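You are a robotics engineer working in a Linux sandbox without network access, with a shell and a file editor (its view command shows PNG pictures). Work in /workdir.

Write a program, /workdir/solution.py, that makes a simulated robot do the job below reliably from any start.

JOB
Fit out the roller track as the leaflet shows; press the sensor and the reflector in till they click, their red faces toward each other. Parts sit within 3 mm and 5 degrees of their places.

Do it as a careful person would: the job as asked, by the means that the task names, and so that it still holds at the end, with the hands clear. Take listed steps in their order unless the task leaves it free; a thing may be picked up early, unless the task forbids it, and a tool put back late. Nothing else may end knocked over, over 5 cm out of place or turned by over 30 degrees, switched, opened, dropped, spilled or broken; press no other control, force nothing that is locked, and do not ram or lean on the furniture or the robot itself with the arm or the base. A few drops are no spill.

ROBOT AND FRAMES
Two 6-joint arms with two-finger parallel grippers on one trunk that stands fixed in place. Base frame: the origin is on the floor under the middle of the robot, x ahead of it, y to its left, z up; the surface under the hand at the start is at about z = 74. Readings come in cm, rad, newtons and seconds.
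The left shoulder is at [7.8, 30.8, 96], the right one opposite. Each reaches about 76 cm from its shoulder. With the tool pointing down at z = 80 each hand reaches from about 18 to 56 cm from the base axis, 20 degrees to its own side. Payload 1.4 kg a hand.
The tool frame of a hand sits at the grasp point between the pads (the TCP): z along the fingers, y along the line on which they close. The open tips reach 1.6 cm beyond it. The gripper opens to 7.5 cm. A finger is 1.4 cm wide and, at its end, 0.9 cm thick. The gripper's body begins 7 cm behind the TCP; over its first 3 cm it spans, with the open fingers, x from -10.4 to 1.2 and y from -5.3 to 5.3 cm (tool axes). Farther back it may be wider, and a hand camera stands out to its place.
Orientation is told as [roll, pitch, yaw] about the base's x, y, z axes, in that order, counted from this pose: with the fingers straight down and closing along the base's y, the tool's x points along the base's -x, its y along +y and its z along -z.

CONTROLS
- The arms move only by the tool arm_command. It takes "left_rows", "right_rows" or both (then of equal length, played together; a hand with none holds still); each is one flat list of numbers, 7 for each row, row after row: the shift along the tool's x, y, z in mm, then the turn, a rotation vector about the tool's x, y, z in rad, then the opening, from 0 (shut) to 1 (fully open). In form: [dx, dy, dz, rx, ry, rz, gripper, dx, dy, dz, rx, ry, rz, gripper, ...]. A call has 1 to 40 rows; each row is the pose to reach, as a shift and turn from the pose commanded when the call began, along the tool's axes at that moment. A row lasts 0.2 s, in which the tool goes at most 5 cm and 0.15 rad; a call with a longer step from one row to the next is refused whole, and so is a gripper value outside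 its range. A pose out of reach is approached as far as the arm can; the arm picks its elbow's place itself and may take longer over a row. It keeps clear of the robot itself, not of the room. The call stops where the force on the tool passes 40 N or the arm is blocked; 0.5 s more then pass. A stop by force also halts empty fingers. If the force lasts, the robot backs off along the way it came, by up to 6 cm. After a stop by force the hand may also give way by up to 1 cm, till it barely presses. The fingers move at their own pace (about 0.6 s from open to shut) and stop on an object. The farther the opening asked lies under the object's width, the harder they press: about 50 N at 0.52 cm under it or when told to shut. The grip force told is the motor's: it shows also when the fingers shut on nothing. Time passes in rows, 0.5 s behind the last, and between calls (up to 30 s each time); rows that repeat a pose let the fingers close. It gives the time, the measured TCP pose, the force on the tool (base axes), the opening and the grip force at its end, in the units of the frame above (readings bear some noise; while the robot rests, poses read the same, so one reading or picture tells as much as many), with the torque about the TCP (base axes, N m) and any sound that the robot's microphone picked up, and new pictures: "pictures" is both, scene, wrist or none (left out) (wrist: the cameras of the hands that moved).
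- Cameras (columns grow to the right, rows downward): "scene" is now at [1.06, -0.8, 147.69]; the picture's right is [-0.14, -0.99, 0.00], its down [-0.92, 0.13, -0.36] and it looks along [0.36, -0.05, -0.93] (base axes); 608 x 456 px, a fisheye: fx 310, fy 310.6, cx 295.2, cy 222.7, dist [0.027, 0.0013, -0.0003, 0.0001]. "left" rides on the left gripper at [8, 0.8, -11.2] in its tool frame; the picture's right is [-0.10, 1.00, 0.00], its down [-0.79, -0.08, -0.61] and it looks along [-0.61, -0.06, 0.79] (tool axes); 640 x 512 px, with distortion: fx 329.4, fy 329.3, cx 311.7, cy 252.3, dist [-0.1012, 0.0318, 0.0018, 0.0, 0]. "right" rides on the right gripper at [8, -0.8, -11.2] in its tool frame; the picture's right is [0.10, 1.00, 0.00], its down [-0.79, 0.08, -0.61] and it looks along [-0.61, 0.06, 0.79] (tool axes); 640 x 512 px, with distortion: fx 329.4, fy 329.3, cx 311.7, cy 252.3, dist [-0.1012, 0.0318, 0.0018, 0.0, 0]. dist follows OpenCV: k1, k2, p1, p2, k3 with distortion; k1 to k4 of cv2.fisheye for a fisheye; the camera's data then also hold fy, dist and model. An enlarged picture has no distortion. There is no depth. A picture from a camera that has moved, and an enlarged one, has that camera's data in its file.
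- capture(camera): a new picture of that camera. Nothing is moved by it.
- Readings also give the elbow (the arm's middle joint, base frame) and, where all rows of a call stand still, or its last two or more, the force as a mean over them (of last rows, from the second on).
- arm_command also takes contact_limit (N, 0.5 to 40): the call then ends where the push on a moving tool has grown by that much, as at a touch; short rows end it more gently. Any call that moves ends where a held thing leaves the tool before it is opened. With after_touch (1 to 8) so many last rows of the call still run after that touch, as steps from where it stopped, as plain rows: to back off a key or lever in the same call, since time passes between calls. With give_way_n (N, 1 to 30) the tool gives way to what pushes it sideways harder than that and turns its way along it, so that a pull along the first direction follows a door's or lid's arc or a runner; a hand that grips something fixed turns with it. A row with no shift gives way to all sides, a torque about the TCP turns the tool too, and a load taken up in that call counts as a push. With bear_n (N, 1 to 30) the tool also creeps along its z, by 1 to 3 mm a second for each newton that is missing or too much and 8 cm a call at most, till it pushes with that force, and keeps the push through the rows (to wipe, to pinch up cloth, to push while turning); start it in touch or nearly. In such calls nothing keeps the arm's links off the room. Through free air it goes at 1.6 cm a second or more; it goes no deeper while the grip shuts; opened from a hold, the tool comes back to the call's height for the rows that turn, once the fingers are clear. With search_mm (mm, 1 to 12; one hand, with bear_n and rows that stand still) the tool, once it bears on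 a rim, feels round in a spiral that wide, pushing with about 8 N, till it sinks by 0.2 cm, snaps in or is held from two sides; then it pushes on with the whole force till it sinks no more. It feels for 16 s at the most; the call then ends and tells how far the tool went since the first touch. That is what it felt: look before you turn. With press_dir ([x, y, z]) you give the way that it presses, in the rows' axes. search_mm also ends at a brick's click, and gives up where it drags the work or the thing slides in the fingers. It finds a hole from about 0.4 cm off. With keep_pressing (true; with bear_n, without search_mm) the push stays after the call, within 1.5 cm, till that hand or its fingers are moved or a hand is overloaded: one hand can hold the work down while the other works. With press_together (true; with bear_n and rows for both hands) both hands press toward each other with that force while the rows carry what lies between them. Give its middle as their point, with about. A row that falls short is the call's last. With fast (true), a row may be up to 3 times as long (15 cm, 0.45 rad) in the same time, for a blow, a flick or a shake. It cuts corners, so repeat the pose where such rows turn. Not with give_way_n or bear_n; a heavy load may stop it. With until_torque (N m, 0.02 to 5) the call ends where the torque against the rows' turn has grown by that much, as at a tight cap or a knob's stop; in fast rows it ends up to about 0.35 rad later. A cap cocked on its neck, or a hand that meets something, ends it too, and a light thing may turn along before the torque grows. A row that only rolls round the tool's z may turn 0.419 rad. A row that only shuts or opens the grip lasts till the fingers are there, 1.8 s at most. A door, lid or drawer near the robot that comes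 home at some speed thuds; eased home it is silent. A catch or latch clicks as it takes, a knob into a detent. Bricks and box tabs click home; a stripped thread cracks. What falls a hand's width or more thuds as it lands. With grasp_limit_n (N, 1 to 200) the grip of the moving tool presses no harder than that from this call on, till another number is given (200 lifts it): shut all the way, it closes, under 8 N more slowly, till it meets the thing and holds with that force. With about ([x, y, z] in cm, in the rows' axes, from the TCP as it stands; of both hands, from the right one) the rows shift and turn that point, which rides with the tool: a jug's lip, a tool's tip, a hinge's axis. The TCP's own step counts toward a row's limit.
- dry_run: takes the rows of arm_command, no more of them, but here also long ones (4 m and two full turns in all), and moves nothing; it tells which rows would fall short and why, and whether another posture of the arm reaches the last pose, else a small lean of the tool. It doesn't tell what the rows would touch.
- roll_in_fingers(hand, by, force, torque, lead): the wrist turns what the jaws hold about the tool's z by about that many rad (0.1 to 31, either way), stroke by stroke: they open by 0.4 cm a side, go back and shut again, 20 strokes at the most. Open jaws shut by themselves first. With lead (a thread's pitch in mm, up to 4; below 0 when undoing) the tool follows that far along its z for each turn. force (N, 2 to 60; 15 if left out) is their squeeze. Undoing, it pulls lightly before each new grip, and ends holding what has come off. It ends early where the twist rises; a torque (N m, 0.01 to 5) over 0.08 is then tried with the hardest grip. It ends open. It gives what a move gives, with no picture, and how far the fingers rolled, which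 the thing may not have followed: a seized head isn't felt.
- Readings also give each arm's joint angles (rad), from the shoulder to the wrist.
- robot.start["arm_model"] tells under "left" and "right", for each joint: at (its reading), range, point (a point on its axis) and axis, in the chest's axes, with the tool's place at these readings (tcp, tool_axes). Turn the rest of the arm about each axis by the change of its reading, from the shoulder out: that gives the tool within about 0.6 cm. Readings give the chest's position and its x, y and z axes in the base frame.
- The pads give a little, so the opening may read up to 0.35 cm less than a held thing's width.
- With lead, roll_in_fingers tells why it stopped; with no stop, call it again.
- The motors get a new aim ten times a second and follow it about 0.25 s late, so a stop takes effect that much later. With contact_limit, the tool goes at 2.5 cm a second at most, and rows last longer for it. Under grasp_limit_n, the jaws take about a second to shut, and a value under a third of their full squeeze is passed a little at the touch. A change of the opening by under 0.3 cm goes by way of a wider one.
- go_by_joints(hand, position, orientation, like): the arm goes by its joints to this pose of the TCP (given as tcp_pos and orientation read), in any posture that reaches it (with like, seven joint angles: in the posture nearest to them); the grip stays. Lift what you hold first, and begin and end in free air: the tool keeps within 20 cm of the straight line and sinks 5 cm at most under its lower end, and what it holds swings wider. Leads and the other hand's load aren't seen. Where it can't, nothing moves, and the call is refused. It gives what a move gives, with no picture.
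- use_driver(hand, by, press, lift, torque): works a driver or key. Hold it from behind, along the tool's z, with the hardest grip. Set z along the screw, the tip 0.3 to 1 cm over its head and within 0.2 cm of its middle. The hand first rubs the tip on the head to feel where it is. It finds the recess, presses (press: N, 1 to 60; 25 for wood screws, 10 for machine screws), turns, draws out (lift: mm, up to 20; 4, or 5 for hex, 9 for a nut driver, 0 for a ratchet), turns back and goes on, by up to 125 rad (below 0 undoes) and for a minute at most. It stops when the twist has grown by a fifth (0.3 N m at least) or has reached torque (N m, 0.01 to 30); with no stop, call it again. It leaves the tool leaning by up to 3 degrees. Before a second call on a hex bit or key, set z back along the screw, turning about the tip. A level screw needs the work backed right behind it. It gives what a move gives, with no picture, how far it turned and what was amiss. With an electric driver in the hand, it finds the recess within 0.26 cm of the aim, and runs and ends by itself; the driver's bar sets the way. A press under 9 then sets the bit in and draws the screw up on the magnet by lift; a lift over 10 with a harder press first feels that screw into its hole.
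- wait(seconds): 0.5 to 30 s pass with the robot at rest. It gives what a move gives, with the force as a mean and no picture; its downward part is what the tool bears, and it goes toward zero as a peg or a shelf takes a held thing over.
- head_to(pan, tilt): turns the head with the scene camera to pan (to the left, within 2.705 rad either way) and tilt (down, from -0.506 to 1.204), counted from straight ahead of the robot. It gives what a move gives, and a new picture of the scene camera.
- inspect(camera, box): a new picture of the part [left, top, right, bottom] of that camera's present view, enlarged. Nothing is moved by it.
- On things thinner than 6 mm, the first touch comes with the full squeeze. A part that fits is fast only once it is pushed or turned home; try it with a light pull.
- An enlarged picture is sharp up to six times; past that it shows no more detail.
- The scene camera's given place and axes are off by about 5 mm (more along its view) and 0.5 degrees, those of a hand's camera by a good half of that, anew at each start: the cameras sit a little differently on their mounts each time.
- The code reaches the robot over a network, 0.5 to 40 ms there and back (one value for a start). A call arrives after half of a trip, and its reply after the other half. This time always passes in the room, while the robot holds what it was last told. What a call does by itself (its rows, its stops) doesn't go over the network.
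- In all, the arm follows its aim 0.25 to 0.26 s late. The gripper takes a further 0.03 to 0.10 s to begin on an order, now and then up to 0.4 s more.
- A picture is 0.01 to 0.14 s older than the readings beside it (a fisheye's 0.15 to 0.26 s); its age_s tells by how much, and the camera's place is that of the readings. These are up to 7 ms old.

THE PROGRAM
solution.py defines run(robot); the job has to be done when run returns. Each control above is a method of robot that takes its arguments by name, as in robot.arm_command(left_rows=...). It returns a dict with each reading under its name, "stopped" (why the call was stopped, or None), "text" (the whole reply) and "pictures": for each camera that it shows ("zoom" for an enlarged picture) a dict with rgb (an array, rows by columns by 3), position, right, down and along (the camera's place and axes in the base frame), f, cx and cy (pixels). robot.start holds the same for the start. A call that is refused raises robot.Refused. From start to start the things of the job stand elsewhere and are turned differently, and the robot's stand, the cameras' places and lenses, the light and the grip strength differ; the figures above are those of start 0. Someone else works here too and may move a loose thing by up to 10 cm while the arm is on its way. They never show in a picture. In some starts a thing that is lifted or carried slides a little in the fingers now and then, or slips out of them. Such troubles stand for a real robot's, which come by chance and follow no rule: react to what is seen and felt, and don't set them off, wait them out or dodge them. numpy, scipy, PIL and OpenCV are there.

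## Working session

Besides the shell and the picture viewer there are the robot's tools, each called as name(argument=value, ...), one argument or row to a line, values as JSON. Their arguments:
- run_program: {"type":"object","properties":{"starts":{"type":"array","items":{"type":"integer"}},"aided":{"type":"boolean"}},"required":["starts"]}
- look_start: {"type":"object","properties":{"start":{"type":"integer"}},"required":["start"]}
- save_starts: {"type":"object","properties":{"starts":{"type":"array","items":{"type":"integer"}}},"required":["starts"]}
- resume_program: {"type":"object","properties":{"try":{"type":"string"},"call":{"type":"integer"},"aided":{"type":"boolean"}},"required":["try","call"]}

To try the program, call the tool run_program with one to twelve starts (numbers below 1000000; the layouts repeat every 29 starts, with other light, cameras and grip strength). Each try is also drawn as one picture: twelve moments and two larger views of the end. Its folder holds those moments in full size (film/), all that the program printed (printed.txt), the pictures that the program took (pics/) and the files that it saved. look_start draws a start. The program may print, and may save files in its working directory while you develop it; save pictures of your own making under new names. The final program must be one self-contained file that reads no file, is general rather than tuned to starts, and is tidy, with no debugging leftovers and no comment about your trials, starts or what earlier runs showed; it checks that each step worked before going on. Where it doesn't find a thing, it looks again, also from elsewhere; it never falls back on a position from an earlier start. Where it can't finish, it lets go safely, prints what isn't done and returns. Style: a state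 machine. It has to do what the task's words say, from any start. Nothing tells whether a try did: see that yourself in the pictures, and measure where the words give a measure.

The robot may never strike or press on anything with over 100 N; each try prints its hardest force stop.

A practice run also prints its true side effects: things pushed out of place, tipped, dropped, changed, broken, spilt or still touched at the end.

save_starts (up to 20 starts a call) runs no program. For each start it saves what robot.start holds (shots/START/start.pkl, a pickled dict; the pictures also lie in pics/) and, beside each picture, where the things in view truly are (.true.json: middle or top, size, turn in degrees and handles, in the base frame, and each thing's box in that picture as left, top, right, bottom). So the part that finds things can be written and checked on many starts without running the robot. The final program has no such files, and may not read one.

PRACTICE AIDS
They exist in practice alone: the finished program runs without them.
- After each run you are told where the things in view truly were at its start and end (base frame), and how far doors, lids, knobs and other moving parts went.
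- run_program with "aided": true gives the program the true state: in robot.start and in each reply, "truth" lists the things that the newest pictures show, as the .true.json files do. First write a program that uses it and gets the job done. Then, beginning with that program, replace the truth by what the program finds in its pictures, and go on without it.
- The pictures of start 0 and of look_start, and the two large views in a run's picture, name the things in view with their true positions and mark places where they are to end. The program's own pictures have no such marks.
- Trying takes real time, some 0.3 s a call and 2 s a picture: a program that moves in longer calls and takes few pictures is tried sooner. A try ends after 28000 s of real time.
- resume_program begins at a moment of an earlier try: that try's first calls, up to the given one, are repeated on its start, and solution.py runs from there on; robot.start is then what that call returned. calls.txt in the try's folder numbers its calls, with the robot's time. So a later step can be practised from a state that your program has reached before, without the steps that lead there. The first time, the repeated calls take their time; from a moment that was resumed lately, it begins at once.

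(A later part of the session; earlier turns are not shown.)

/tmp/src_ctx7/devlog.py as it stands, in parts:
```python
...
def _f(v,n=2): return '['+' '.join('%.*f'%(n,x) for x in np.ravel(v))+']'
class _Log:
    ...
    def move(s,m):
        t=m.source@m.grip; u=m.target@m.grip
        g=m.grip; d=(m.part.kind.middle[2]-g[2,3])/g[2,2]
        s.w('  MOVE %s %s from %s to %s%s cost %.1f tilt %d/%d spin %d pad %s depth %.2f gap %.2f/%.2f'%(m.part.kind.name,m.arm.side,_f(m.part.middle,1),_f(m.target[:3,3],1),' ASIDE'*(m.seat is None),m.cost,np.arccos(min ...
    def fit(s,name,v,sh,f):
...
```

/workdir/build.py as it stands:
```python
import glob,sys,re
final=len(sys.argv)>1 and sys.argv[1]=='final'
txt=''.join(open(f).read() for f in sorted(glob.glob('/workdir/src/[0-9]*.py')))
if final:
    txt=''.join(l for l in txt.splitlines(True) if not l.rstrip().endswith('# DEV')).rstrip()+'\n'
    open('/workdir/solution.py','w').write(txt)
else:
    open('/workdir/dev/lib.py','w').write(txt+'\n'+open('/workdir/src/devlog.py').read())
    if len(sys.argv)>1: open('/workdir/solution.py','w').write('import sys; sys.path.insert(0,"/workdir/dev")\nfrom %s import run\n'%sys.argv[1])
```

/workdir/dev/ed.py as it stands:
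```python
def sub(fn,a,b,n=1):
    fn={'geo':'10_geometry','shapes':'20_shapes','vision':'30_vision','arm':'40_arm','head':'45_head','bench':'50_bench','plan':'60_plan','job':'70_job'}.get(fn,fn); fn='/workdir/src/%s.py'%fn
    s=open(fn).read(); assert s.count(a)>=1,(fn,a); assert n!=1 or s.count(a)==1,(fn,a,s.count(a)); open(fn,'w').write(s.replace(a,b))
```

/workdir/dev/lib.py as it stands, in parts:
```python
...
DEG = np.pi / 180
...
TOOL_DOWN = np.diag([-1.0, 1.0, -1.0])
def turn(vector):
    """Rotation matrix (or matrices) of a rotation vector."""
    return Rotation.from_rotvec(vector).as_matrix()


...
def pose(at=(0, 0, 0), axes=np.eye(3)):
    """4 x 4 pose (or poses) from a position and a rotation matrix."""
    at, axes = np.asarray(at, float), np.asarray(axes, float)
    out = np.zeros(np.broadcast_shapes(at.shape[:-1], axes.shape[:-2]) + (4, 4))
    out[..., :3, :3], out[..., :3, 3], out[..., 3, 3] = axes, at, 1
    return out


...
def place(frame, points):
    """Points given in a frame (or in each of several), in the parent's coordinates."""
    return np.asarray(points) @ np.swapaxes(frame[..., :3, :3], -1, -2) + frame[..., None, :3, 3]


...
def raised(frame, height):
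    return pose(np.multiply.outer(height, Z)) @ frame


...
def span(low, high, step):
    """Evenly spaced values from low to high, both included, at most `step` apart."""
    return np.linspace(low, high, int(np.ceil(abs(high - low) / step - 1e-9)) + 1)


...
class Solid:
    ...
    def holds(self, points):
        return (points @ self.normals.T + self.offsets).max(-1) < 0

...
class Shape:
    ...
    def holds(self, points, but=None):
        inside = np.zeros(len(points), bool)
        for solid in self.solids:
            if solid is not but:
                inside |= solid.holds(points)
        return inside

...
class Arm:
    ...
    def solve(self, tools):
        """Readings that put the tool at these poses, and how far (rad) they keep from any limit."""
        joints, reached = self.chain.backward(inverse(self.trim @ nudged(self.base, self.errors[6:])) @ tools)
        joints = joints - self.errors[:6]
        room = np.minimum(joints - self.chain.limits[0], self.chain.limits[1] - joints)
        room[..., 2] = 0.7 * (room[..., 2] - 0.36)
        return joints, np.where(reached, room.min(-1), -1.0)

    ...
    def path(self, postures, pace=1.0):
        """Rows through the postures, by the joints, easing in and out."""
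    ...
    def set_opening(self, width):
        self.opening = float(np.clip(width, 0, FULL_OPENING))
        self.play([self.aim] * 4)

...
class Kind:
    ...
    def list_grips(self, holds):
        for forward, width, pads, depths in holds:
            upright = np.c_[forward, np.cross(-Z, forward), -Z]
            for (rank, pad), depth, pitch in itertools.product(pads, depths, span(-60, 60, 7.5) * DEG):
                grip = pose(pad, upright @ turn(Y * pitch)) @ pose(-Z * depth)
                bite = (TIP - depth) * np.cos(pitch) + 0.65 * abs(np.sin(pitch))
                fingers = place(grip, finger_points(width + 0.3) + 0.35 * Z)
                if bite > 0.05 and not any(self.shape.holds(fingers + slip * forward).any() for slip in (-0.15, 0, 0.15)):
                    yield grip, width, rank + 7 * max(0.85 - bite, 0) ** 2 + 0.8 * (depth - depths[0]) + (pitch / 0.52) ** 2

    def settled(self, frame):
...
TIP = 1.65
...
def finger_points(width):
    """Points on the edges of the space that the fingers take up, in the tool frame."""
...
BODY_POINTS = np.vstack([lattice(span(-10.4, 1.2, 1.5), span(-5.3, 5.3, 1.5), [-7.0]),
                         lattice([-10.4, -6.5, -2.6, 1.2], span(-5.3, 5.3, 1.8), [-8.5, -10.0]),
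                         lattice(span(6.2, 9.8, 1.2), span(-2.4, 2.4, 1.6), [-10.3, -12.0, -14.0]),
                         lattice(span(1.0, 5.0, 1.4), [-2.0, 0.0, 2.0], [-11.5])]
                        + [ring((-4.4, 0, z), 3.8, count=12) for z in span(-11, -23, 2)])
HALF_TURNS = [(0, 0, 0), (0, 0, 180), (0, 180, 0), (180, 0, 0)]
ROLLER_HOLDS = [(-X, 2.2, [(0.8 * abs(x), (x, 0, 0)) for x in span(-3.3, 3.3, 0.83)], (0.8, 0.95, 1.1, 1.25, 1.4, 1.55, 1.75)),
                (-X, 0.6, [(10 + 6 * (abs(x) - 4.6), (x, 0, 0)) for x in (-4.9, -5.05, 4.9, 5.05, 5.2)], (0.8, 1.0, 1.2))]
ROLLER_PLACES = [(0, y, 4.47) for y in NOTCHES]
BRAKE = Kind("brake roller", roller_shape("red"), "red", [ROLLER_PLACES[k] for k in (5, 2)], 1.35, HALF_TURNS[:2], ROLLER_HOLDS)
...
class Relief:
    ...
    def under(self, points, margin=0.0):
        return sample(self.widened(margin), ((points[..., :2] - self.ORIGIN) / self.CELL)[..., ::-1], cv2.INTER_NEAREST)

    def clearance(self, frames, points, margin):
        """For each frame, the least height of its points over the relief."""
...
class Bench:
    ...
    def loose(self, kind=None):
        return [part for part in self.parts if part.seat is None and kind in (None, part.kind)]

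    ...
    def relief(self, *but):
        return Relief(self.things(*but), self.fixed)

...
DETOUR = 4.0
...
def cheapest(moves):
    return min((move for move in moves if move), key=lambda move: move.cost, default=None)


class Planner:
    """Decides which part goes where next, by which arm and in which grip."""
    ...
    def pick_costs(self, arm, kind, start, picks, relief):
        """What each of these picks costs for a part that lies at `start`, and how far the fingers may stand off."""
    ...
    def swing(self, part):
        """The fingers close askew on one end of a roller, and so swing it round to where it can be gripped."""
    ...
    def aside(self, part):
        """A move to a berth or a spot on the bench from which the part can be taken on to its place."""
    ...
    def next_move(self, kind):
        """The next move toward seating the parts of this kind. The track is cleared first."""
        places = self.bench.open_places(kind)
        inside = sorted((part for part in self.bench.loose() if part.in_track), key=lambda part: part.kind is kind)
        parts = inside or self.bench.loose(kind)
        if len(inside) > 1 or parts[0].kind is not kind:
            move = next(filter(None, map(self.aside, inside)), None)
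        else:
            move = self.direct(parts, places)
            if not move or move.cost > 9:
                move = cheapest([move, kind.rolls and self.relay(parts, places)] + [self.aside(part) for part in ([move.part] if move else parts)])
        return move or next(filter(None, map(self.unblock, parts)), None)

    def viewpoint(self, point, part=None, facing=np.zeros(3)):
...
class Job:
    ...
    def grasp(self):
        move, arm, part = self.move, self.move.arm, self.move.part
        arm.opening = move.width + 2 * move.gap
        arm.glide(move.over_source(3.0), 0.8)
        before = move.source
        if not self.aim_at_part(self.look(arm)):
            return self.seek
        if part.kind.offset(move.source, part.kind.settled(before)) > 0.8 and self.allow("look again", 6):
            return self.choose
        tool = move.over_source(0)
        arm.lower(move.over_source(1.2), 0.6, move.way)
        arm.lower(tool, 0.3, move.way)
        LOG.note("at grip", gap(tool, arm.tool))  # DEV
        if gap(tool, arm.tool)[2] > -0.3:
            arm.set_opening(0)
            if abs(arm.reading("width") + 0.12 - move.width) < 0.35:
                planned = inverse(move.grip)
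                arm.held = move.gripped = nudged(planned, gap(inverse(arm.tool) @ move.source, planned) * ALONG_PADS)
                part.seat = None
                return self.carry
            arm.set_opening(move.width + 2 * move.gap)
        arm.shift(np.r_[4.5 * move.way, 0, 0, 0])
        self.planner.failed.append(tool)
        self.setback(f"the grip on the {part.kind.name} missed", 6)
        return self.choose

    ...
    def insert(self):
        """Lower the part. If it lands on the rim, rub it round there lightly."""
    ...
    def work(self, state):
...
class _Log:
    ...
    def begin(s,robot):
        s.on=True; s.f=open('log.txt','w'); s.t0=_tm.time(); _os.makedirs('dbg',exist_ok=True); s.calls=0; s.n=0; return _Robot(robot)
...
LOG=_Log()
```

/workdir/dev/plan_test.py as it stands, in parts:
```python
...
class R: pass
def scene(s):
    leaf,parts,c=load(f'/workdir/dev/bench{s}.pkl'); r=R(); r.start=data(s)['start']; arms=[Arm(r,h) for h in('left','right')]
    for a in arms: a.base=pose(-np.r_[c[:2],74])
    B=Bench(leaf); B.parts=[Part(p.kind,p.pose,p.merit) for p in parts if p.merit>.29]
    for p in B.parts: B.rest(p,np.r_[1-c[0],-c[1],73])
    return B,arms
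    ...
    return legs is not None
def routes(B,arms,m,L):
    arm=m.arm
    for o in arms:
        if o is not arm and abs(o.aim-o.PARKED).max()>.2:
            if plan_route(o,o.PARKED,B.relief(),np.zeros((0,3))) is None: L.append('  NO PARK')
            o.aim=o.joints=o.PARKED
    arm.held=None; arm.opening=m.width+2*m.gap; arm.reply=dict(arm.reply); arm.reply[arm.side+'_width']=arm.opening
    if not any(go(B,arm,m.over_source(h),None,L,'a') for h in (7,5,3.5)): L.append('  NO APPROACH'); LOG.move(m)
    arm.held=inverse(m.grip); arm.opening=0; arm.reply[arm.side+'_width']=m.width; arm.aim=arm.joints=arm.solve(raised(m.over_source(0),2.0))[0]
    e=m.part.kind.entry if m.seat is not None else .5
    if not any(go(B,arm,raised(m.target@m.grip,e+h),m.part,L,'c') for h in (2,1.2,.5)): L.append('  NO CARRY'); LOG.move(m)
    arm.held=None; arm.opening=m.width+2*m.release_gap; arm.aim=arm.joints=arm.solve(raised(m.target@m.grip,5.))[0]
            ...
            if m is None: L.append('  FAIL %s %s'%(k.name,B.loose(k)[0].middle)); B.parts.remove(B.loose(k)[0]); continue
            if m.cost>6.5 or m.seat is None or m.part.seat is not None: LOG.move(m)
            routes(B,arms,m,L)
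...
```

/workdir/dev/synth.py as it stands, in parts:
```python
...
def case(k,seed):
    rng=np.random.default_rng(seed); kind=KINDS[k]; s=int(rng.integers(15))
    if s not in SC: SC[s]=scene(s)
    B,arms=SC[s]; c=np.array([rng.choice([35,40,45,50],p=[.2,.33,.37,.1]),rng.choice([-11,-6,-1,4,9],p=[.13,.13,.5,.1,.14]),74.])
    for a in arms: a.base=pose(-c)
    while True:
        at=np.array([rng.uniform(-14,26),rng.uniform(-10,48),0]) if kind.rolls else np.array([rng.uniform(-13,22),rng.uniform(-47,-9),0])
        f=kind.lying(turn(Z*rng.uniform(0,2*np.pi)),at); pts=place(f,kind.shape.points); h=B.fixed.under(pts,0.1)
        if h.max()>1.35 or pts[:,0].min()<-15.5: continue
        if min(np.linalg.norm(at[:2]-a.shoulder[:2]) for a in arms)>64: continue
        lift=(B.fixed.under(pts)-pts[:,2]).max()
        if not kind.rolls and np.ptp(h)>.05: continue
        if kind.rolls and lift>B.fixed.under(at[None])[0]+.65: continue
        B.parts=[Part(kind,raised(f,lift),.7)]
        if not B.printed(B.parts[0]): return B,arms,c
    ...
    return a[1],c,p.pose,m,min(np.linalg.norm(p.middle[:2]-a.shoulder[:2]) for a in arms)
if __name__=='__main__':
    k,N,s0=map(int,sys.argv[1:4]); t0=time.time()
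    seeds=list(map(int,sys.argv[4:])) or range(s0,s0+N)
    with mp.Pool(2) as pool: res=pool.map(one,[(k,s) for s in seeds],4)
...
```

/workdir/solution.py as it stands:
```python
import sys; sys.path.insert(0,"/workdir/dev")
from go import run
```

```bash
cd /workdir && cat > /tmp/e1.py <<'EOF'
import sys; sys.path.insert(0,'/workdir/dev')
from ed import sub
sub('plan','''        return move or next(filter(None, map(self.unblock, parts)), None)
''','''        if not move or move.cost > 4 * DETOUR:
            move = cheapest([move] + [self.swing(part) for part in ([move.part] if move else parts) if part.kind.rolls and part.seat is None])
        return move or next(filter(None, map(self.unblock, parts)), None)
''')
sub('job','''            arm.set_opening(0)
''','''            arm.set_opening(0)
            if move.target is None:
                move.target = move.source
                return self.release
''')
s=open('/workdir/src/devlog.py').read()
s=s.replace("t=m.source@m.grip; u=m.target@m.grip","t=m.source@m.grip; T=m.source if m.target is None else m.target; u=T@m.grip").replace("_f(m.target[:3,3],1),' ASIDE'*(m.seat is None)","_f(T[:3,3],1),' SWING %.0f'%np.degrees(np.arcsin(m.turn[1,0])) if m.target is None else ' ASIDE'*(m.seat is None)")
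open('/workdir/src/devlog.py','w').write(s)
s=open('/workdir/dev/plan_test.py').read()
s=s.replace("            routes(B,arms,m,L)\n","            if m.target is None: m.target=m.source\n            routes(B,arms,m,L)\n")
s=s.replace("if __name__=='__main__':\n  for s in map(int,sys.argv[1:]):\n    B,arms=scene(s); P=","def simulate(B,arms,s,lim=6.5):\n    P=").replace("m.cost>6.5 or m.seat is None or m.part.seat is not None","m.cost>lim or lim<7 and (m.seat is None or m.part.seat is not None)")
s+="if __name__=='__main__':\n  for s in map(int,sys.argv[1:]): simulate(*scene(s),s)\n"
open('/workdir/dev/plan_test.py','w').write(s)
EOF
python /tmp/e1.py; python build.py; sed -i 's/in arms)>64/in arms)>68/' dev/synth.py; export OMP_NUM_THREADS=1; python dev/synth.py 1 2000 1000 | grep -v "cost 1"; python dev/synth.py 4 600 1000 | grep -v "cost 1";  python dev/synth.py 5 600 1000 | grep -v "cost 1"; python dev/plan_test.py 2 7
```

```text
1008 [45. -6.] at [25.4 47.   1.1] yaw 124 d 65 cost 22 gap 0.70 w-50.0
1010 [45.  9.] at [25.3 39.2  1.1] yaw 89 d 67 cost 22 gap 0.71 w-50.0
1023 [50.  9.] at [15.9 37.7  1.1] yaw 96 d 62 cost 27 gap 0.19 w-50.0
1217 [45. -6.] at [20.  22.4  1.1] yaw 8 d 61 cost 22 gap 0.38 w-50.0
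1274 [40. -1.] at [-3.   5.2  1.9] yaw 90 d 40 cost 48 gap 0.12 w0.6
1275 [45. -1.] at [24.5 38.5  1.1] yaw 103 d 64 cost 22 gap 0.72 w-50.0
1305 [45. -1.] at [2.7 9.5 1.9] yaw 97 d 47 cost 24 gap 0.25 w0.6
1388 [45. -1.] at [ 2.7 10.   1.9] yaw 98 d 47 cost 23 gap 0.12 w2.2
1392 [35.  4.] at [-2.6 -8.9  1.9] yaw 88 d 36 cost 24 gap 0.25 w0.6
1448 [50. -1.] at [19.2 46.2  1.1] yaw 118 d 65 cost 25 gap 0.75 w-50.0
1465 [45.  9.] at [21.8 42.6  1.1] yaw 129 d 65 cost 22 gap 0.79 w-50.0
1510 [45. -1.] at [25.  41.3  1.1] yaw 93 d 65 cost 22 gap 0.70 w-50.0
1518 [45. -1.] at [ 2.5 11.   1.9] yaw 92 d 46 cost 25 gap 0.25 w0.6
1569 [40. -1.] at [8.  5.4 1.9] yaw 87 d 49 cost 23 gap 0.25 w0.6
1588 [45. -1.] at [25.4 28.1  1.1] yaw 98 d 64 cost 22 gap 0.72 w-50.0
1648 [50. -1.] at [21.8 23.6  1.1] yaw 17 d 66 cost 23 gap 0.48 w-50.0
1793 [45. -1.] at [25.8 31.3  1.1] yaw 92 d 65 cost 22 gap 0.72 w-50.0
1846 [50. -1.] at [17.7 46.6  1.1] yaw 102 d 64 cost 25 gap 0.68 w-50.0
1927 [50.  9.] at [22.  32.1  1.1] yaw 84 d 67 cost 23 gap 0.70 w-50.0
1955 [45.  4.] at [25.4 26.1  1.1] yaw 58 d 64 cost 23 gap 0.63 w-50.0
1978 [50. -1.] at [22.5 35.   1.1] yaw 69 d 67 cost 22 gap 0.73 w-50.0
2047 [45.  9.] at [23.4 23.1  1.1] yaw 14 d 62 cost 23 gap 0.40 w-50.0
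2053 [45. -1.] at [25.  40.   1.1] yaw 106 d 65 cost 22 gap 0.81 w-50.0
2078 [45.  9.] at [22.1 45.8  1.1] yaw 88 d 66 cost 22 gap 0.70 w-50.0
2091 [ 45. -11.] at [ 2.5 -5.8  1.9] yaw 83 d 43 cost 20 gap 0.50 w0.6
2110 [50.  9.] at [10.6 -8.2  1.4] yaw 106 d 62 cost 25 gap 0.80 w0.6
2464 [40. -1.] at [22.3 21.6  1.1] yaw 4 d 57 cost 23 gap 0.47 w-50.0
2475 [45.  4.] at [23.6 35.   1.1] yaw 107 d 63 cost 22 gap 0.68 w-50.0
2495 [45. -6.] at [25.1 43.8  1.1] yaw 97 d 65 cost 22 gap 0.66 w-50.0
2515 [50. -1.] at [16.8 47.5  1.1] yaw 94 d 63 cost 21 gap 0.41 w-50.0
2623 [50. -6.] at [-2.6 -8.5  1.9] yaw 93 d 44 cost 25 gap 0.25 w0.6
2626 [45. -1.] at [24.9 28.2  1.1] yaw 78 d 64 cost 23 gap 0.82 w-50.0
2638 [45. -6.] at [25.7 37.7  1.1] yaw 85 d 65 cost 22 gap 0.69 w-50.0
2656 [45.  9.] at [24.7 30.4  1.1] yaw 73 d 64 cost 22 gap 0.83 w-50.0
2665 [45.  9.] at [20.7 22.9  1.1] yaw 11 d 60 cost 22 gap 0.38 w-50.0
2725 [45.  4.] at [23.1 45.6  1.1] yaw 114 d 65 cost 23 gap 0.79 w-50.0
2838 [ 45. -11.] at [25.6 41.6  1.1] yaw 89 d 65 cost 22 gap 1.11 w-50.0
2856 [45. -1.] at [20.3 24.9  1.1] yaw 47 d 60 cost 22 gap 0.48 w-50.0
2884 [45.  9.] at [25.6 36.8  1.1] yaw 65 d 67 cost 22 gap 0.98 w-50.0
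2915 [40. -1.] at [24.8 24.4  1.1] yaw 14 d 59 cost 23 gap 0.53 w-50.0
none 0 of 2000 86s
1135 [45. -1.] at [  7.3 -14.2   1.8] yaw 75 d 49 NONE
1184 [45. -1.] at [ 21.  -24.4   1. ] yaw 123 d 60 NONE
none 2 of 600 19s
1081 [50. -1.] at [ 19.4 -24.1   1. ] yaw 75 d 64 NONE
none 1 of 600 17s
2 36s
 steel roller left from [1.1 9.6 2.0] to [-5.2 31.1 1.7] ASIDE cost 16.6 tilt 15/15 spin -6 pad [-1.6 0.0] depth 1.75 gap 0.80/1.30
 brake roller right from [0.0 5.3 4.5] to [0.0 -6.7 4.5] cost 19.5 tilt 22/22 spin 0 pad [0.0 0.0] depth 0.80 gap 1.30/1.30
 brake roller left from [17.0 29.5 1.1] to [0.0 5.3 4.5] cost 16.9 tilt 29/22 spin 19 pad [0.0 0.0] depth 1.75 gap 0.25/1.30
 steel roller left from [-5.2 31.1 1.7] to [0.0 9.3 4.5] cost 6.6 tilt 15/15 spin 0 pad [0.0 0.0] depth 1.10 gap 1.30/0.50
 steel roller left from [-7.4 46.2 1.2] to [0.0 1.3 4.5] cost 7.7 tilt 29/29 spin -6 pad [0.0 0.0] depth 1.40 gap 1.30/0.50
 steel roller left from [-4.4 21.6 1.2] to [0.0 -2.7 4.5] cost 8.6 tilt 36/37 spin 6 pad [0.0 0.0] depth 1.75 gap 1.30/0.50
  FAIL steel roller [8.18 4.08 1.93]
7 25s
 brake roller left from [-6.4 20.9 1.2] to [0.0 -6.7 4.5] cost 6.5 tilt 21/22 spin 0 pad [-1.6 0.0] depth 1.55 gap 0.80/1.30
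 steel roller right from [0.0 1.3 4.5] to [0.0 -10.7 4.5] cost 44.6 tilt 7/7 spin 0 pad [0.0 0.0] depth 0.95 gap 0.50/0.50
 steel roller left from [25.4 28.4 1.1] to [23.6 30.1 1.1] SWING -50 cost 21.4 tilt 37/37 spin 0 pad [-2.5 0.0] depth 1.25 gap 1.30/1.30
 steel roller left from [23.6 30.1 1.1] to [0.0 1.3 4.5] cost 6.7 tilt 37/37 spin 0 pad [0.0 0.0] depth 1.25 gap 1.30/0.50
 sensor right from [-10.2 -12.0 2.7] to [-4.0 -38.5 1.8] ASIDE cost 7.1 tilt 30/29 spin 0 pad [-0.3 0.0] depth 1.91 gap 0.25/1.30
```

```bash
cd /workdir && cat > dev/t2.py <<'EOF'
from plan_test import *
B,arms=scene(2); P=Planner(B,arms); p=min(B.parts,key=lambda p:np.linalg.norm(p.middle-[8.2,4.1,1.9])); k=p.kind; B.parts=[p]; R=B.relief(p)
print(p.pose.round(2),B.leaflet.round(2)); picks=np.vstack(k.batches); print(len(picks),len(k.grips),(k.widths<1).sum())
tools=p.pose@k.turns[picks[:,0]]@k.grips[picks[:,1]]; W=k.widths[picks[:,1]]
for arm in arms:
  room=np.minimum(arm.solve(tools)[1],arm.solve(raised(tools,3.))[1]); body=R.clearance(tools,BODY_POINTS,.5); j=arm.solve(tools)[0]
  for w in (2.2,.6):
    cl=R.clearance(tools,finger_points(w+.24),.1)
    for name,ok in (('fingers',(W==w)&(cl>0)),('fingers+body',(W==w)&(cl>0)&(body>.3))):
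        if ok.any():
            i=np.where(ok)[0][room[ok].argmax()]; print(arm.side,w,name,ok.sum(),'room %.3f'%room[i],'z',tools[i,:3,2].round(2),'x',tools[i,:3,0].round(2),tools[i,:3,3].round(1),'body %.1f'%body[i],j[i].round(2))
print(arms[0].chain.limits)
for g,w,c in zip(k.grips,k.widths,k.pick_costs[0]):
    if w<1: d=-g[2,3]/g[2,2]; print('pad %.2f depth %.1f pitch %.0f cost %.1f'%((g[:3,3]+d*g[:3,2])[0],d,np.degrees(np.arcsin(g[0,2])),c),end='; ')
EOF
python dev/t2.py
```

```text
[[ 0.21 -0.98 -0.    8.18]
 [ 0.98  0.21 -0.    4.08]
 [ 0.    0.    1.    1.93]
 [ 0.    0.    0.    1.  ]] [[ 1.   -0.02 -0.   14.06]
 [ 0.02  1.    0.   -0.67]
 [ 0.   -0.    1.    0.04]
 [ 0.    0.    0.    1.  ]]
23100 1050 6
left 2.2 fingers 1676 room -1.000 z [-0.19 -0.35 -0.92] x [-0.15 -0.91  0.38] [8.9 6.8 2.8] body -2.4 [0.34 1.54 0.24 1.43 1.17 1.7 ]
left 2.2 fingers+body 332 room -1.000 z [-0.15 -0.1  -0.98] x [-0.2  -0.97  0.13] [9.  7.4 2.9] body 0.4 [0.39 1.5  0.24 1.5  1.43 1.75]
left 0.6 fingers 36 room -1.000 z [ 0.  0. -1.] x [-0.21 -0.98 -0.  ] [9.3 9.2 2.8] body 3.1 [0.4  1.49 0.24 1.42 1.58 1.76]
left 0.6 fingers+body 15 room -1.000 z [ 0.  0. -1.] x [-0.21 -0.98 -0.  ] [9.3 9.2 2.8] body 3.1 [0.4  1.49 0.24 1.42 1.58 1.76]
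right 2.2 fingers 1676 room -1.000 z [-0.19 -0.35 -0.92] x [-0.15 -0.91  0.38] [8.9 6.8 2.8] body -2.4 [ 0.62  1.55  0.24  1.72  1.74 -0.73]
right 2.2 fingers+body 332 room -1.000 z [-0.15 -0.1  -0.98] x [-0.2  -0.97  0.13] [9.  7.4 2.9] body 0.4 [ 0.58  1.51  0.24  1.57  1.57 -0.78]
right 0.6 fingers 36 room -1.000 z [ 0.  0. -1.] x [-0.21 -0.98 -0.  ] [9.3 9.2 2.8] body 3.1 [ 0.6   1.49  0.24  1.4   1.57 -0.75]
right 0.6 fingers+body 15 room -1.000 z [ 0.  0. -1.] x [-0.21 -0.98 -0.  ] [9.3 9.2 2.8] body 3.1 [ 0.6   1.49  0.24  1.4   1.57 -0.75]
[[-2.58 -1.54  0.03 -1.54  0.03 -2.06]
 [ 3.02  2.06  3.05  1.54  3.11  2.06]]
pad 5.20 depth 0.8 pitch 0 cost 13.6; pad 5.20 depth 0.8 pitch -7 cost 13.7; pad 5.20 depth 1.0 pitch 0 cost 14.0; pad 5.20 depth 1.0 pitch -7 cost 13.9; pad 5.20 depth 1.2 pitch 0 cost 15.0; pad 5.20 depth 1.2 pitch -7 cost 14.7; 
```

```bash
cd /workdir && cat > /tmp/e1.py <<'EOF'
import sys; sys.path.insert(0,'/workdir/dev')
from ed import sub
sub('bench','''                fingers = place(grip, finger_points(width + 0.3) + 0.35 * Z)
                if bite > 0.05 and not any(self.shape.holds(fingers + slip * forward).any() for slip in (-0.15, 0, 0.15)):
                    yield grip, width, rank + 7 * max(0.85 - bite, 0) ** 2 + 0.8 * (depth - depths[0]) + (pitch / 0.52) ** 2
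''','''                if bite > 0.05 and not self.shape.holds(place(grip, finger_points(width + 0.3) + 0.35 * Z)).any():
                    yield grip, width, rank + 7 * max(0.85 - bite, 0) ** 2 + 0.8 * (depth - depths[0]) + (pitch / 0.52) ** 2
        # As a last resort the corners of the fingertips pinch a roller's axle.
        for pitch in span(7.5, 37.5, 7.5) * DEG if self.rolls else ():
            yield pose((4.38, 0, -0.3), TOOL_DOWN @ turn(Y * pitch)) @ pose((-0.7, 0, -TIP)), 0.6, 14 + (pitch / 0.4) ** 2
''')
sub('bench','''(0.8, 0.95, 1.1, 1.25, 1.4, 1.55, 1.75)),
                (-X, 0.6, [(10 + 6 * (abs(x) - 4.6), (x, 0, 0)) for x in (-4.9, -5.05, 4.9, 5.05, 5.2)], (0.8, 1.0, 1.2))]
''','''(0.8, 0.95, 1.1, 1.25, 1.4, 1.55, 1.75))]
''')
EOF
python /tmp/e1.py; python build.py; export OMP_NUM_THREADS=1; python dev/plan_test.py 2
cat > dev/exp.py <<'EOF'
import lib,traceback,numpy as np
from lib import *
class Exp(Job):
    n=0
    def choose(self):
        self.n+=1; P=self.planner
        if not hasattr(self,'done'): self.done=[]
        if self.n>7: return self.finish
        parts=[p for p in self.bench.loose() if p.kind.rolls and not p.in_track and not any(np.linalg.norm(p.middle-d)<3 for d in self.done)]
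        parts.sort(key=lambda p:-min(np.linalg.norm(p.middle-o.middle) for o in self.bench.parts if o is not p))
        for p in parts:
            k=p.kind; keep=k.batches; picks=np.vstack(keep)
            if self.n<=3:
                m=P.swing(p,[(-50,50),(-35,35),(-50,50)][self.n-1])
            else:
                stub=np.where(k.widths<1)[0][[0,2,4,3][self.n-4]]
                k.batches=[picks[picks[:,1]==stub]]; m=P.aside(p); k.batches=keep
            if m:
                self.move=m; LOG.move(m); self.done+=[] if self.n==3 else [p.middle,(m.source if m.target is None else m.target)[:3,3]]
                if self.n==3: self.done=[]
                return self.approach
        return self.choose
def run(robot):
    L=lib.LOG; robot=L.begin(robot); lib.cv2.setNumThreads(1)
    try: job=Exp(robot); job.work(job.find_track)
    except Exception: L.w(traceback.format_exc()); print(traceback.format_exc()[-600:])
EOF
python - <<'EOF'
import sys; sys.path.insert(0,'/workdir/dev')
from ed import sub
sub('plan','def swing(self, part):','def swing(self, part, angles=(-50, -35, -20, 20, 35, 50)):')
sub('plan','np.array([-50, -35, -20, 20, 35, 50]) * DEG','np.array(angles) * DEG')
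EOF
cat build.py; python build.py exp; cat solution.py
```

```text
2 40s
 steel roller left from [1.1 9.6 2.0] to [-5.2 31.1 1.7] ASIDE cost 16.6 tilt 15/15 spin -6 pad [-1.6 0.0] depth 1.75 gap 0.80/1.30
 brake roller right from [0.0 5.3 4.5] to [0.0 -6.7 4.5] cost 19.5 tilt 22/22 spin 0 pad [0.0 0.0] depth 0.80 gap 1.30/1.30
 brake roller left from [17.0 29.5 1.1] to [0.0 5.3 4.5] cost 16.9 tilt 29/22 spin 19 pad [0.0 0.0] depth 1.75 gap 0.25/1.30
 steel roller left from [-5.2 31.1 1.7] to [0.0 9.3 4.5] cost 6.6 tilt 15/15 spin 0 pad [0.0 0.0] depth 1.10 gap 1.30/0.50
 steel roller left from [-7.4 46.2 1.2] to [0.0 1.3 4.5] cost 7.7 tilt 29/29 spin -6 pad [0.0 0.0] depth 1.40 gap 1.30/0.50
 steel roller left from [-4.4 21.6 1.2] to [0.0 -2.7 4.5] cost 8.6 tilt 36/37 spin 6 pad [0.0 0.0] depth 1.75 gap 1.30/0.50
  FAIL steel roller [8.18 4.08 1.93]
import glob,sys,re
final=len(sys.argv)>1 and sys.argv[1]=='final'
txt=''.join(open(f).read() for f in sorted(glob.glob('/workdir/src/[0-9]*.py')))
if final:
    txt=''.join(l for l in txt.splitlines(True) if not l.rstrip().endswith('# DEV')).rstrip()+'\n'
    open('/workdir/solution.py','w').write(txt)
else:
    open('/workdir/dev/lib.py','w').write(txt+'\n'+open('/workdir/src/devlog.py').read())
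    if len(sys.argv)>1: open('/workdir/solution.py','w').write('import sys; sys.path.insert(0,"/workdir/dev")\nfrom %s import run\n'%sys.argv[1])
import sys; sys.path.insert(0,"/workdir/dev")
from exp import run
```

```bash
cd /workdir && cat > dev/t2.py <<'EOF'
from plan_test import *
B,arms=scene(2); P=Planner(B,arms); p=min(B.parts,key=lambda p:np.linalg.norm(p.middle-[8.2,4.1,1.9])); k=p.kind; B.parts=[p]; R=B.relief(p)
picks=np.vstack(k.batches); picks=picks[k.widths[picks[:,1]]<1]
tools=p.pose@k.turns[picks[:,0]]@k.grips[picks[:,1]]
arm=arms[0]
room=np.minimum(arm.solve(tools)[1],arm.solve(raised(tools,3.))[1]); body=R.clearance(tools,BODY_POINTS,.5); j=arm.solve(tools)[0]
F=finger_points(.84); cl=R.clearance(tools,F,.1)
for i in np.where((tools[:,1,3]>4)&(tools[:,0,2]>-.1)&(tools[:,0,2]<.4))[0]:
    pts=place(tools[i],F); w=(pts[:,2]-R.under(pts,.1)).argmin()
    print('z',tools[i,:3,2].round(2),'room %.2f body %.1f fing %.2f'%(room[i],body[i],cl[i]),'j3 %.2f'%j[i,2],F[w],pts[w].round(1))
EOF
python dev/t2.py
```

```text
z [-0.03 -0.12 -0.99] room -1.00 body 1.9 fing 0.67 j3 0.24 [-0.65  0.86  1.65] [8.6 9.9 1.5]
z [-0.05 -0.25 -0.97] room -1.00 body -0.2 fing 0.49 j3 0.24 [-0.65  0.86  1.65] [8.6 9.8 1.3]
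z [ 0.09 -0.15 -0.98] room -1.00 body 2.9 fing 0.51 j3 0.24 [-0.65  1.3   1.65] [8.2 9.9 1.3]
z [-0.08 -0.37 -0.93] room -1.00 body -2.1 fing 0.33 j3 0.24 [-0.65  0.86  1.65] [8.5 9.8 1.1]
z [ 0.06 -0.27 -0.96] room -1.00 body 1.7 fing 0.34 j3 0.24 [-0.65  1.3   1.65] [8.2 9.9 1.1]
z [ 0.03 -0.39 -0.92] room -1.00 body -0.8 fing 0.17 j3 0.24 [-0.65  1.3   1.65] [8.2 9.8 1. ]
z [-0.   -0.51 -0.86] room -1.00 body -2.7 fing -0.28 j3 0.24 [-3.15  1.42  0.55] [ 8.7 12.4  0.5]
z [ 0.21 -0.17 -0.96] room 0.15 body 2.5 fing -0.16 j3 0.67 [-0.12  2.62 -2.95] [ 6.  10.5  5.3]
z [-0.04 -0.61 -0.79] room -1.00 body -4.9 fing -1.77 j3 0.24 [-10.4   -2.62  -4.7 ] [14.6 20.1  0.3]
z [ 0.17 -0.3  -0.94] room 0.18 body 2.0 fing -0.13 j3 0.70 [ 0.85  2.62 -2.95] [ 5.9 10.1  5.4]
z [ 0.14 -0.42 -0.9 ] room 0.19 body 0.9 fing -0.30 j3 0.69 [ 0.85  2.62 -2.95] [ 6.  10.7  5.2]
z [ 0.1  -0.53 -0.84] room 0.16 body -1.6 fing -0.21 j3 0.63 [-2.71  1.42  0.55] [ 8.8 12.   0.6]
z [ 0.06 -0.63 -0.77] room 0.08 body -4.1 fing -1.77 j3 0.51 [-10.4   -2.62  -4.7 ] [14.8 20.1  0.7]
z [ 0.3  -0.2  -0.93] room 0.34 body 2.2 fing -0.84 j3 1.00 [ 0.85  2.22 -2.37] [5.9 9.4 4.7]
z [ 0.27 -0.32 -0.91] room 0.37 body 1.4 fing -0.76 j3 1.01 [-0.12  2.62 -2.95] [ 5.8 11.1  4.8]
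z [ 0.23 -0.44 -0.87] room 0.40 body 1.0 fing -1.03 j3 0.98 [-0.12  2.62 -2.95] [ 6.  11.6  4.5]
z [ 0.18 -0.55 -0.82] room 0.37 body -0.2 fing -0.92 j3 0.93 [ 0.85  2.62 -2.95] [ 5.9 11.3  4.6]
z [ 0.14 -0.65 -0.75] room 0.31 body -3.4 fing -1.63 j3 0.84 [-10.4   -2.62  -4.7 ] [14.9 20.1  1. ]
z [ 0.4  -0.22 -0.89] room 0.34 body 2.0 fing -1.73 j3 1.22 [ 0.85  2.22 -1.78] [5.9 9.4 3.8]
z [ 0.36 -0.34 -0.87] room 0.38 body 1.3 fing -1.79 j3 1.21 [ 0.85  2.22 -1.78] [6.  9.8 3.7]
z [ 0.31 -0.46 -0.83] room 0.41 body 0.3 fing -1.55 j3 1.18 [ 0.85  2.62 -3.83] [ 5.2 11.2  5.1]
z [ 0.26 -0.57 -0.78] room 0.44 body 0.1 fing -1.32 j3 1.12 [ 0.85  2.62 -2.95] [ 5.7 11.3  4.2]
z [ 0.21 -0.67 -0.72] room 0.45 body -2.3 fing -1.61 j3 1.03 [ 0.85  2.62 -2.95] [ 5.9 11.8  3.9]
z [ 0.4  -0.48 -0.79] room 0.41 body -0.4 fing -2.25 j3 1.34 [ 0.85  2.22 -1.78] [ 6.  10.2  3.3]
z [ 0.34 -0.58 -0.74] room 0.44 body -0.6 fing -2.77 j3 1.27 [ 0.85  2.62 -2.95] [ 5.5 11.4  3.8]
z [ 0.28 -0.68 -0.68] room 0.47 body -1.6 fing -2.02 j3 1.18 [ 0.85  2.62 -2.95] [ 5.7 11.8  3.5]
```

run_program(
  starts=[4,9],
)

```text
start 4: the program ran to its end; ended at 267 s after 141 calls; force stops 0; side effects: none; picture: runs/028_start4/film.png
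truly, at the start (base frame, cm): steel roller middle [35.5, 24.8, 75.7], turned -90.0 degrees; steel roller middle [39.3, 43.2, 75.1], turned 92.0 degrees; brake roller middle [63.0, 33.3, 75.1], turned -155.0 degrees; steel roller middle [33.7, 16.4, 75.9], turned -77.0 degrees; steel roller middle [57.5, 42.5, 75.1], turned -99.0 degrees; brake roller middle [46.6, 21.5, 75.6], turned 0.0 degrees; steel roller middle [33.4, 47.3, 75.1], turned -88.0 degrees; side guide middle [42.9, -27.9, 74.9], turned 2.0 degrees; side guide middle [41.4, -32.5, 74.9], turned 1.0 degrees; end stop middle [49.7, -39.8, 77.6], turned -90.0 degrees; light sensor middle [60.8, -42.6, 76.1], turned 161.0 degrees; reflector middle [50.9, -14.0, 76.4], turned -99.0 degrees; blanking block middle [23.5, -65.0, 75.7], turned -90.0 degrees; solenoid valve middle [33.5, -69.0, 76.3], turned -90.0 degrees; solenoid valve middle [23.5, -73.0, 76.3], turned -90.0 degrees; leaflet middle [63.6, -2.5, 87.3], turned -90.0 degrees
truly, at the end (base frame, cm): steel roller middle [35.5, 24.8, 75.7], turned -90.0 degrees; steel roller middle [39.3, 43.2, 75.1], turned 92.0 degrees; brake roller middle [63.0, 33.3, 75.1], turned -155.0 degrees; steel roller middle [33.7, 16.4, 75.9], turned -77.0 degrees; steel roller middle [57.5, 44.4, 75.1], turned -130.0 degrees; brake roller middle [48.0, 27.8, 75.7], turned 0.0 degrees; steel roller middle [33.4, 47.3, 75.1], turned -88.0 degrees; side guide middle [42.9, -27.9, 74.9], turned 2.0 degrees; side guide middle [41.4, -32.5, 74.9], turned 1.0 degrees; end stop middle [49.7, -39.8, 77.6], turned -90.0 degrees; light sensor middle [60.8, -42.6, 76.1], turned 161.0 degrees; reflector middle [50.9, -14.0, 76.4], turned -99.0 degrees; solenoid valve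 middle [13.5, -65.0, 76.3], turned -90.0 degrees; solenoid valve middle [13.5, -73.0, 76.3], turned -90.0 degrees; blanking block middle [23.5, -65.0, 75.7], turned -90.0 degrees; solenoid valve middle [23.5, -73.0, 76.3], turned -90.0 degrees
Setback: the brake roller is not where it was put.
Setback: the steel roller is not where it was put.
Not fitted: 2 x brake roller, 5 x steel roller, 2 x side guide, 1 x end stop, 1 x sensor, 1 x reflector.

start 9: the program ran to its end; ended at 358 s after 178 calls; force stops 0; side effects: none; picture: runs/028_start9/film.png
truly, at the start (base frame, cm): steel roller middle [30.7, 29.5, 75.4], turned 160.0 degrees; steel roller middle [37.1, 55.8, 75.1], turned -76.0 degrees; brake roller middle [55.6, 39.0, 75.5], turned 81.0 degrees; steel roller middle [62.5, 32.8, 75.1], turned -71.0 degrees; steel roller middle [45.4, 30.9, 75.6], turned -29.0 degrees; brake roller middle [52.0, 49.4, 75.8], turned -74.0 degrees; steel roller middle [47.9, 44.4, 75.7], turned -90.0 degrees; side guide middle [43.7, -17.2, 74.9], turned 0.0 degrees; side guide middle [47.3, -24.4, 74.9], turned -180.0 degrees; end stop middle [49.7, -29.8, 77.6], turned -90.0 degrees; light sensor middle [42.2, -6.7, 76.9], turned -41.0 degrees; reflector middle [49.2, -20.6, 76.4], turned -165.0 degrees; blanking block middle [23.5, -55.0, 75.7], turned -90.0 degrees; solenoid valve middle [33.5, -59.0, 76.3], turned -90.0 degrees; solenoid valve middle [23.5, -63.0, 76.3], turned -90.0 degrees; leaflet middle [62.5, 6.6, 87.3], turned -92.0 degrees
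truly, at the end (base frame, cm): steel roller middle [28.9, 29.3, 75.1], turned -64.0 degrees; steel roller middle [36.6, 57.6, 75.1], turned -110.0 degrees; brake roller middle [55.6, 39.0, 75.5], turned 81.0 degrees; steel roller middle [62.5, 32.8, 75.1], turned -71.0 degrees; steel roller middle [32.6, 55.8, 75.1], turned 60.0 degrees; brake roller middle [52.0, 49.4, 75.8], turned -74.0 degrees; steel roller middle [47.9, 44.4, 75.7], turned -90.0 degrees; side guide middle [43.7, -17.2, 74.9], turned 0.0 degrees; side guide middle [47.3, -24.4, 74.9], turned -180.0 degrees; end stop middle [49.7, -29.8, 77.6], turned -90.0 degrees; light sensor middle [42.2, -6.7, 76.9], turned -41.0 degrees; reflector middle [49.2, -20.6, 76.4], turned -165.0 degrees; solenoid valve middle [13.5, -55.0, 76.3], turned -90.0 degrees; solenoid valve middle [13.5, -63.0, 76.3], turned -90.0 degrees; blanking block middle [23.5, -55.0, 75.7], turned -90.0 degrees; solenoid valve middle [23.5, -63.0, 76.3], turned -90.0 degrees
Setback: the steel roller is not where it was put.
Setback: the steel roller is not where it was put.
Setback: the steel roller is not where it was seen.
Not fitted: 2 x brake roller, 5 x steel roller, 2 x side guide, 1 x end stop, 1 x sensor, 1 x reflector.
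```

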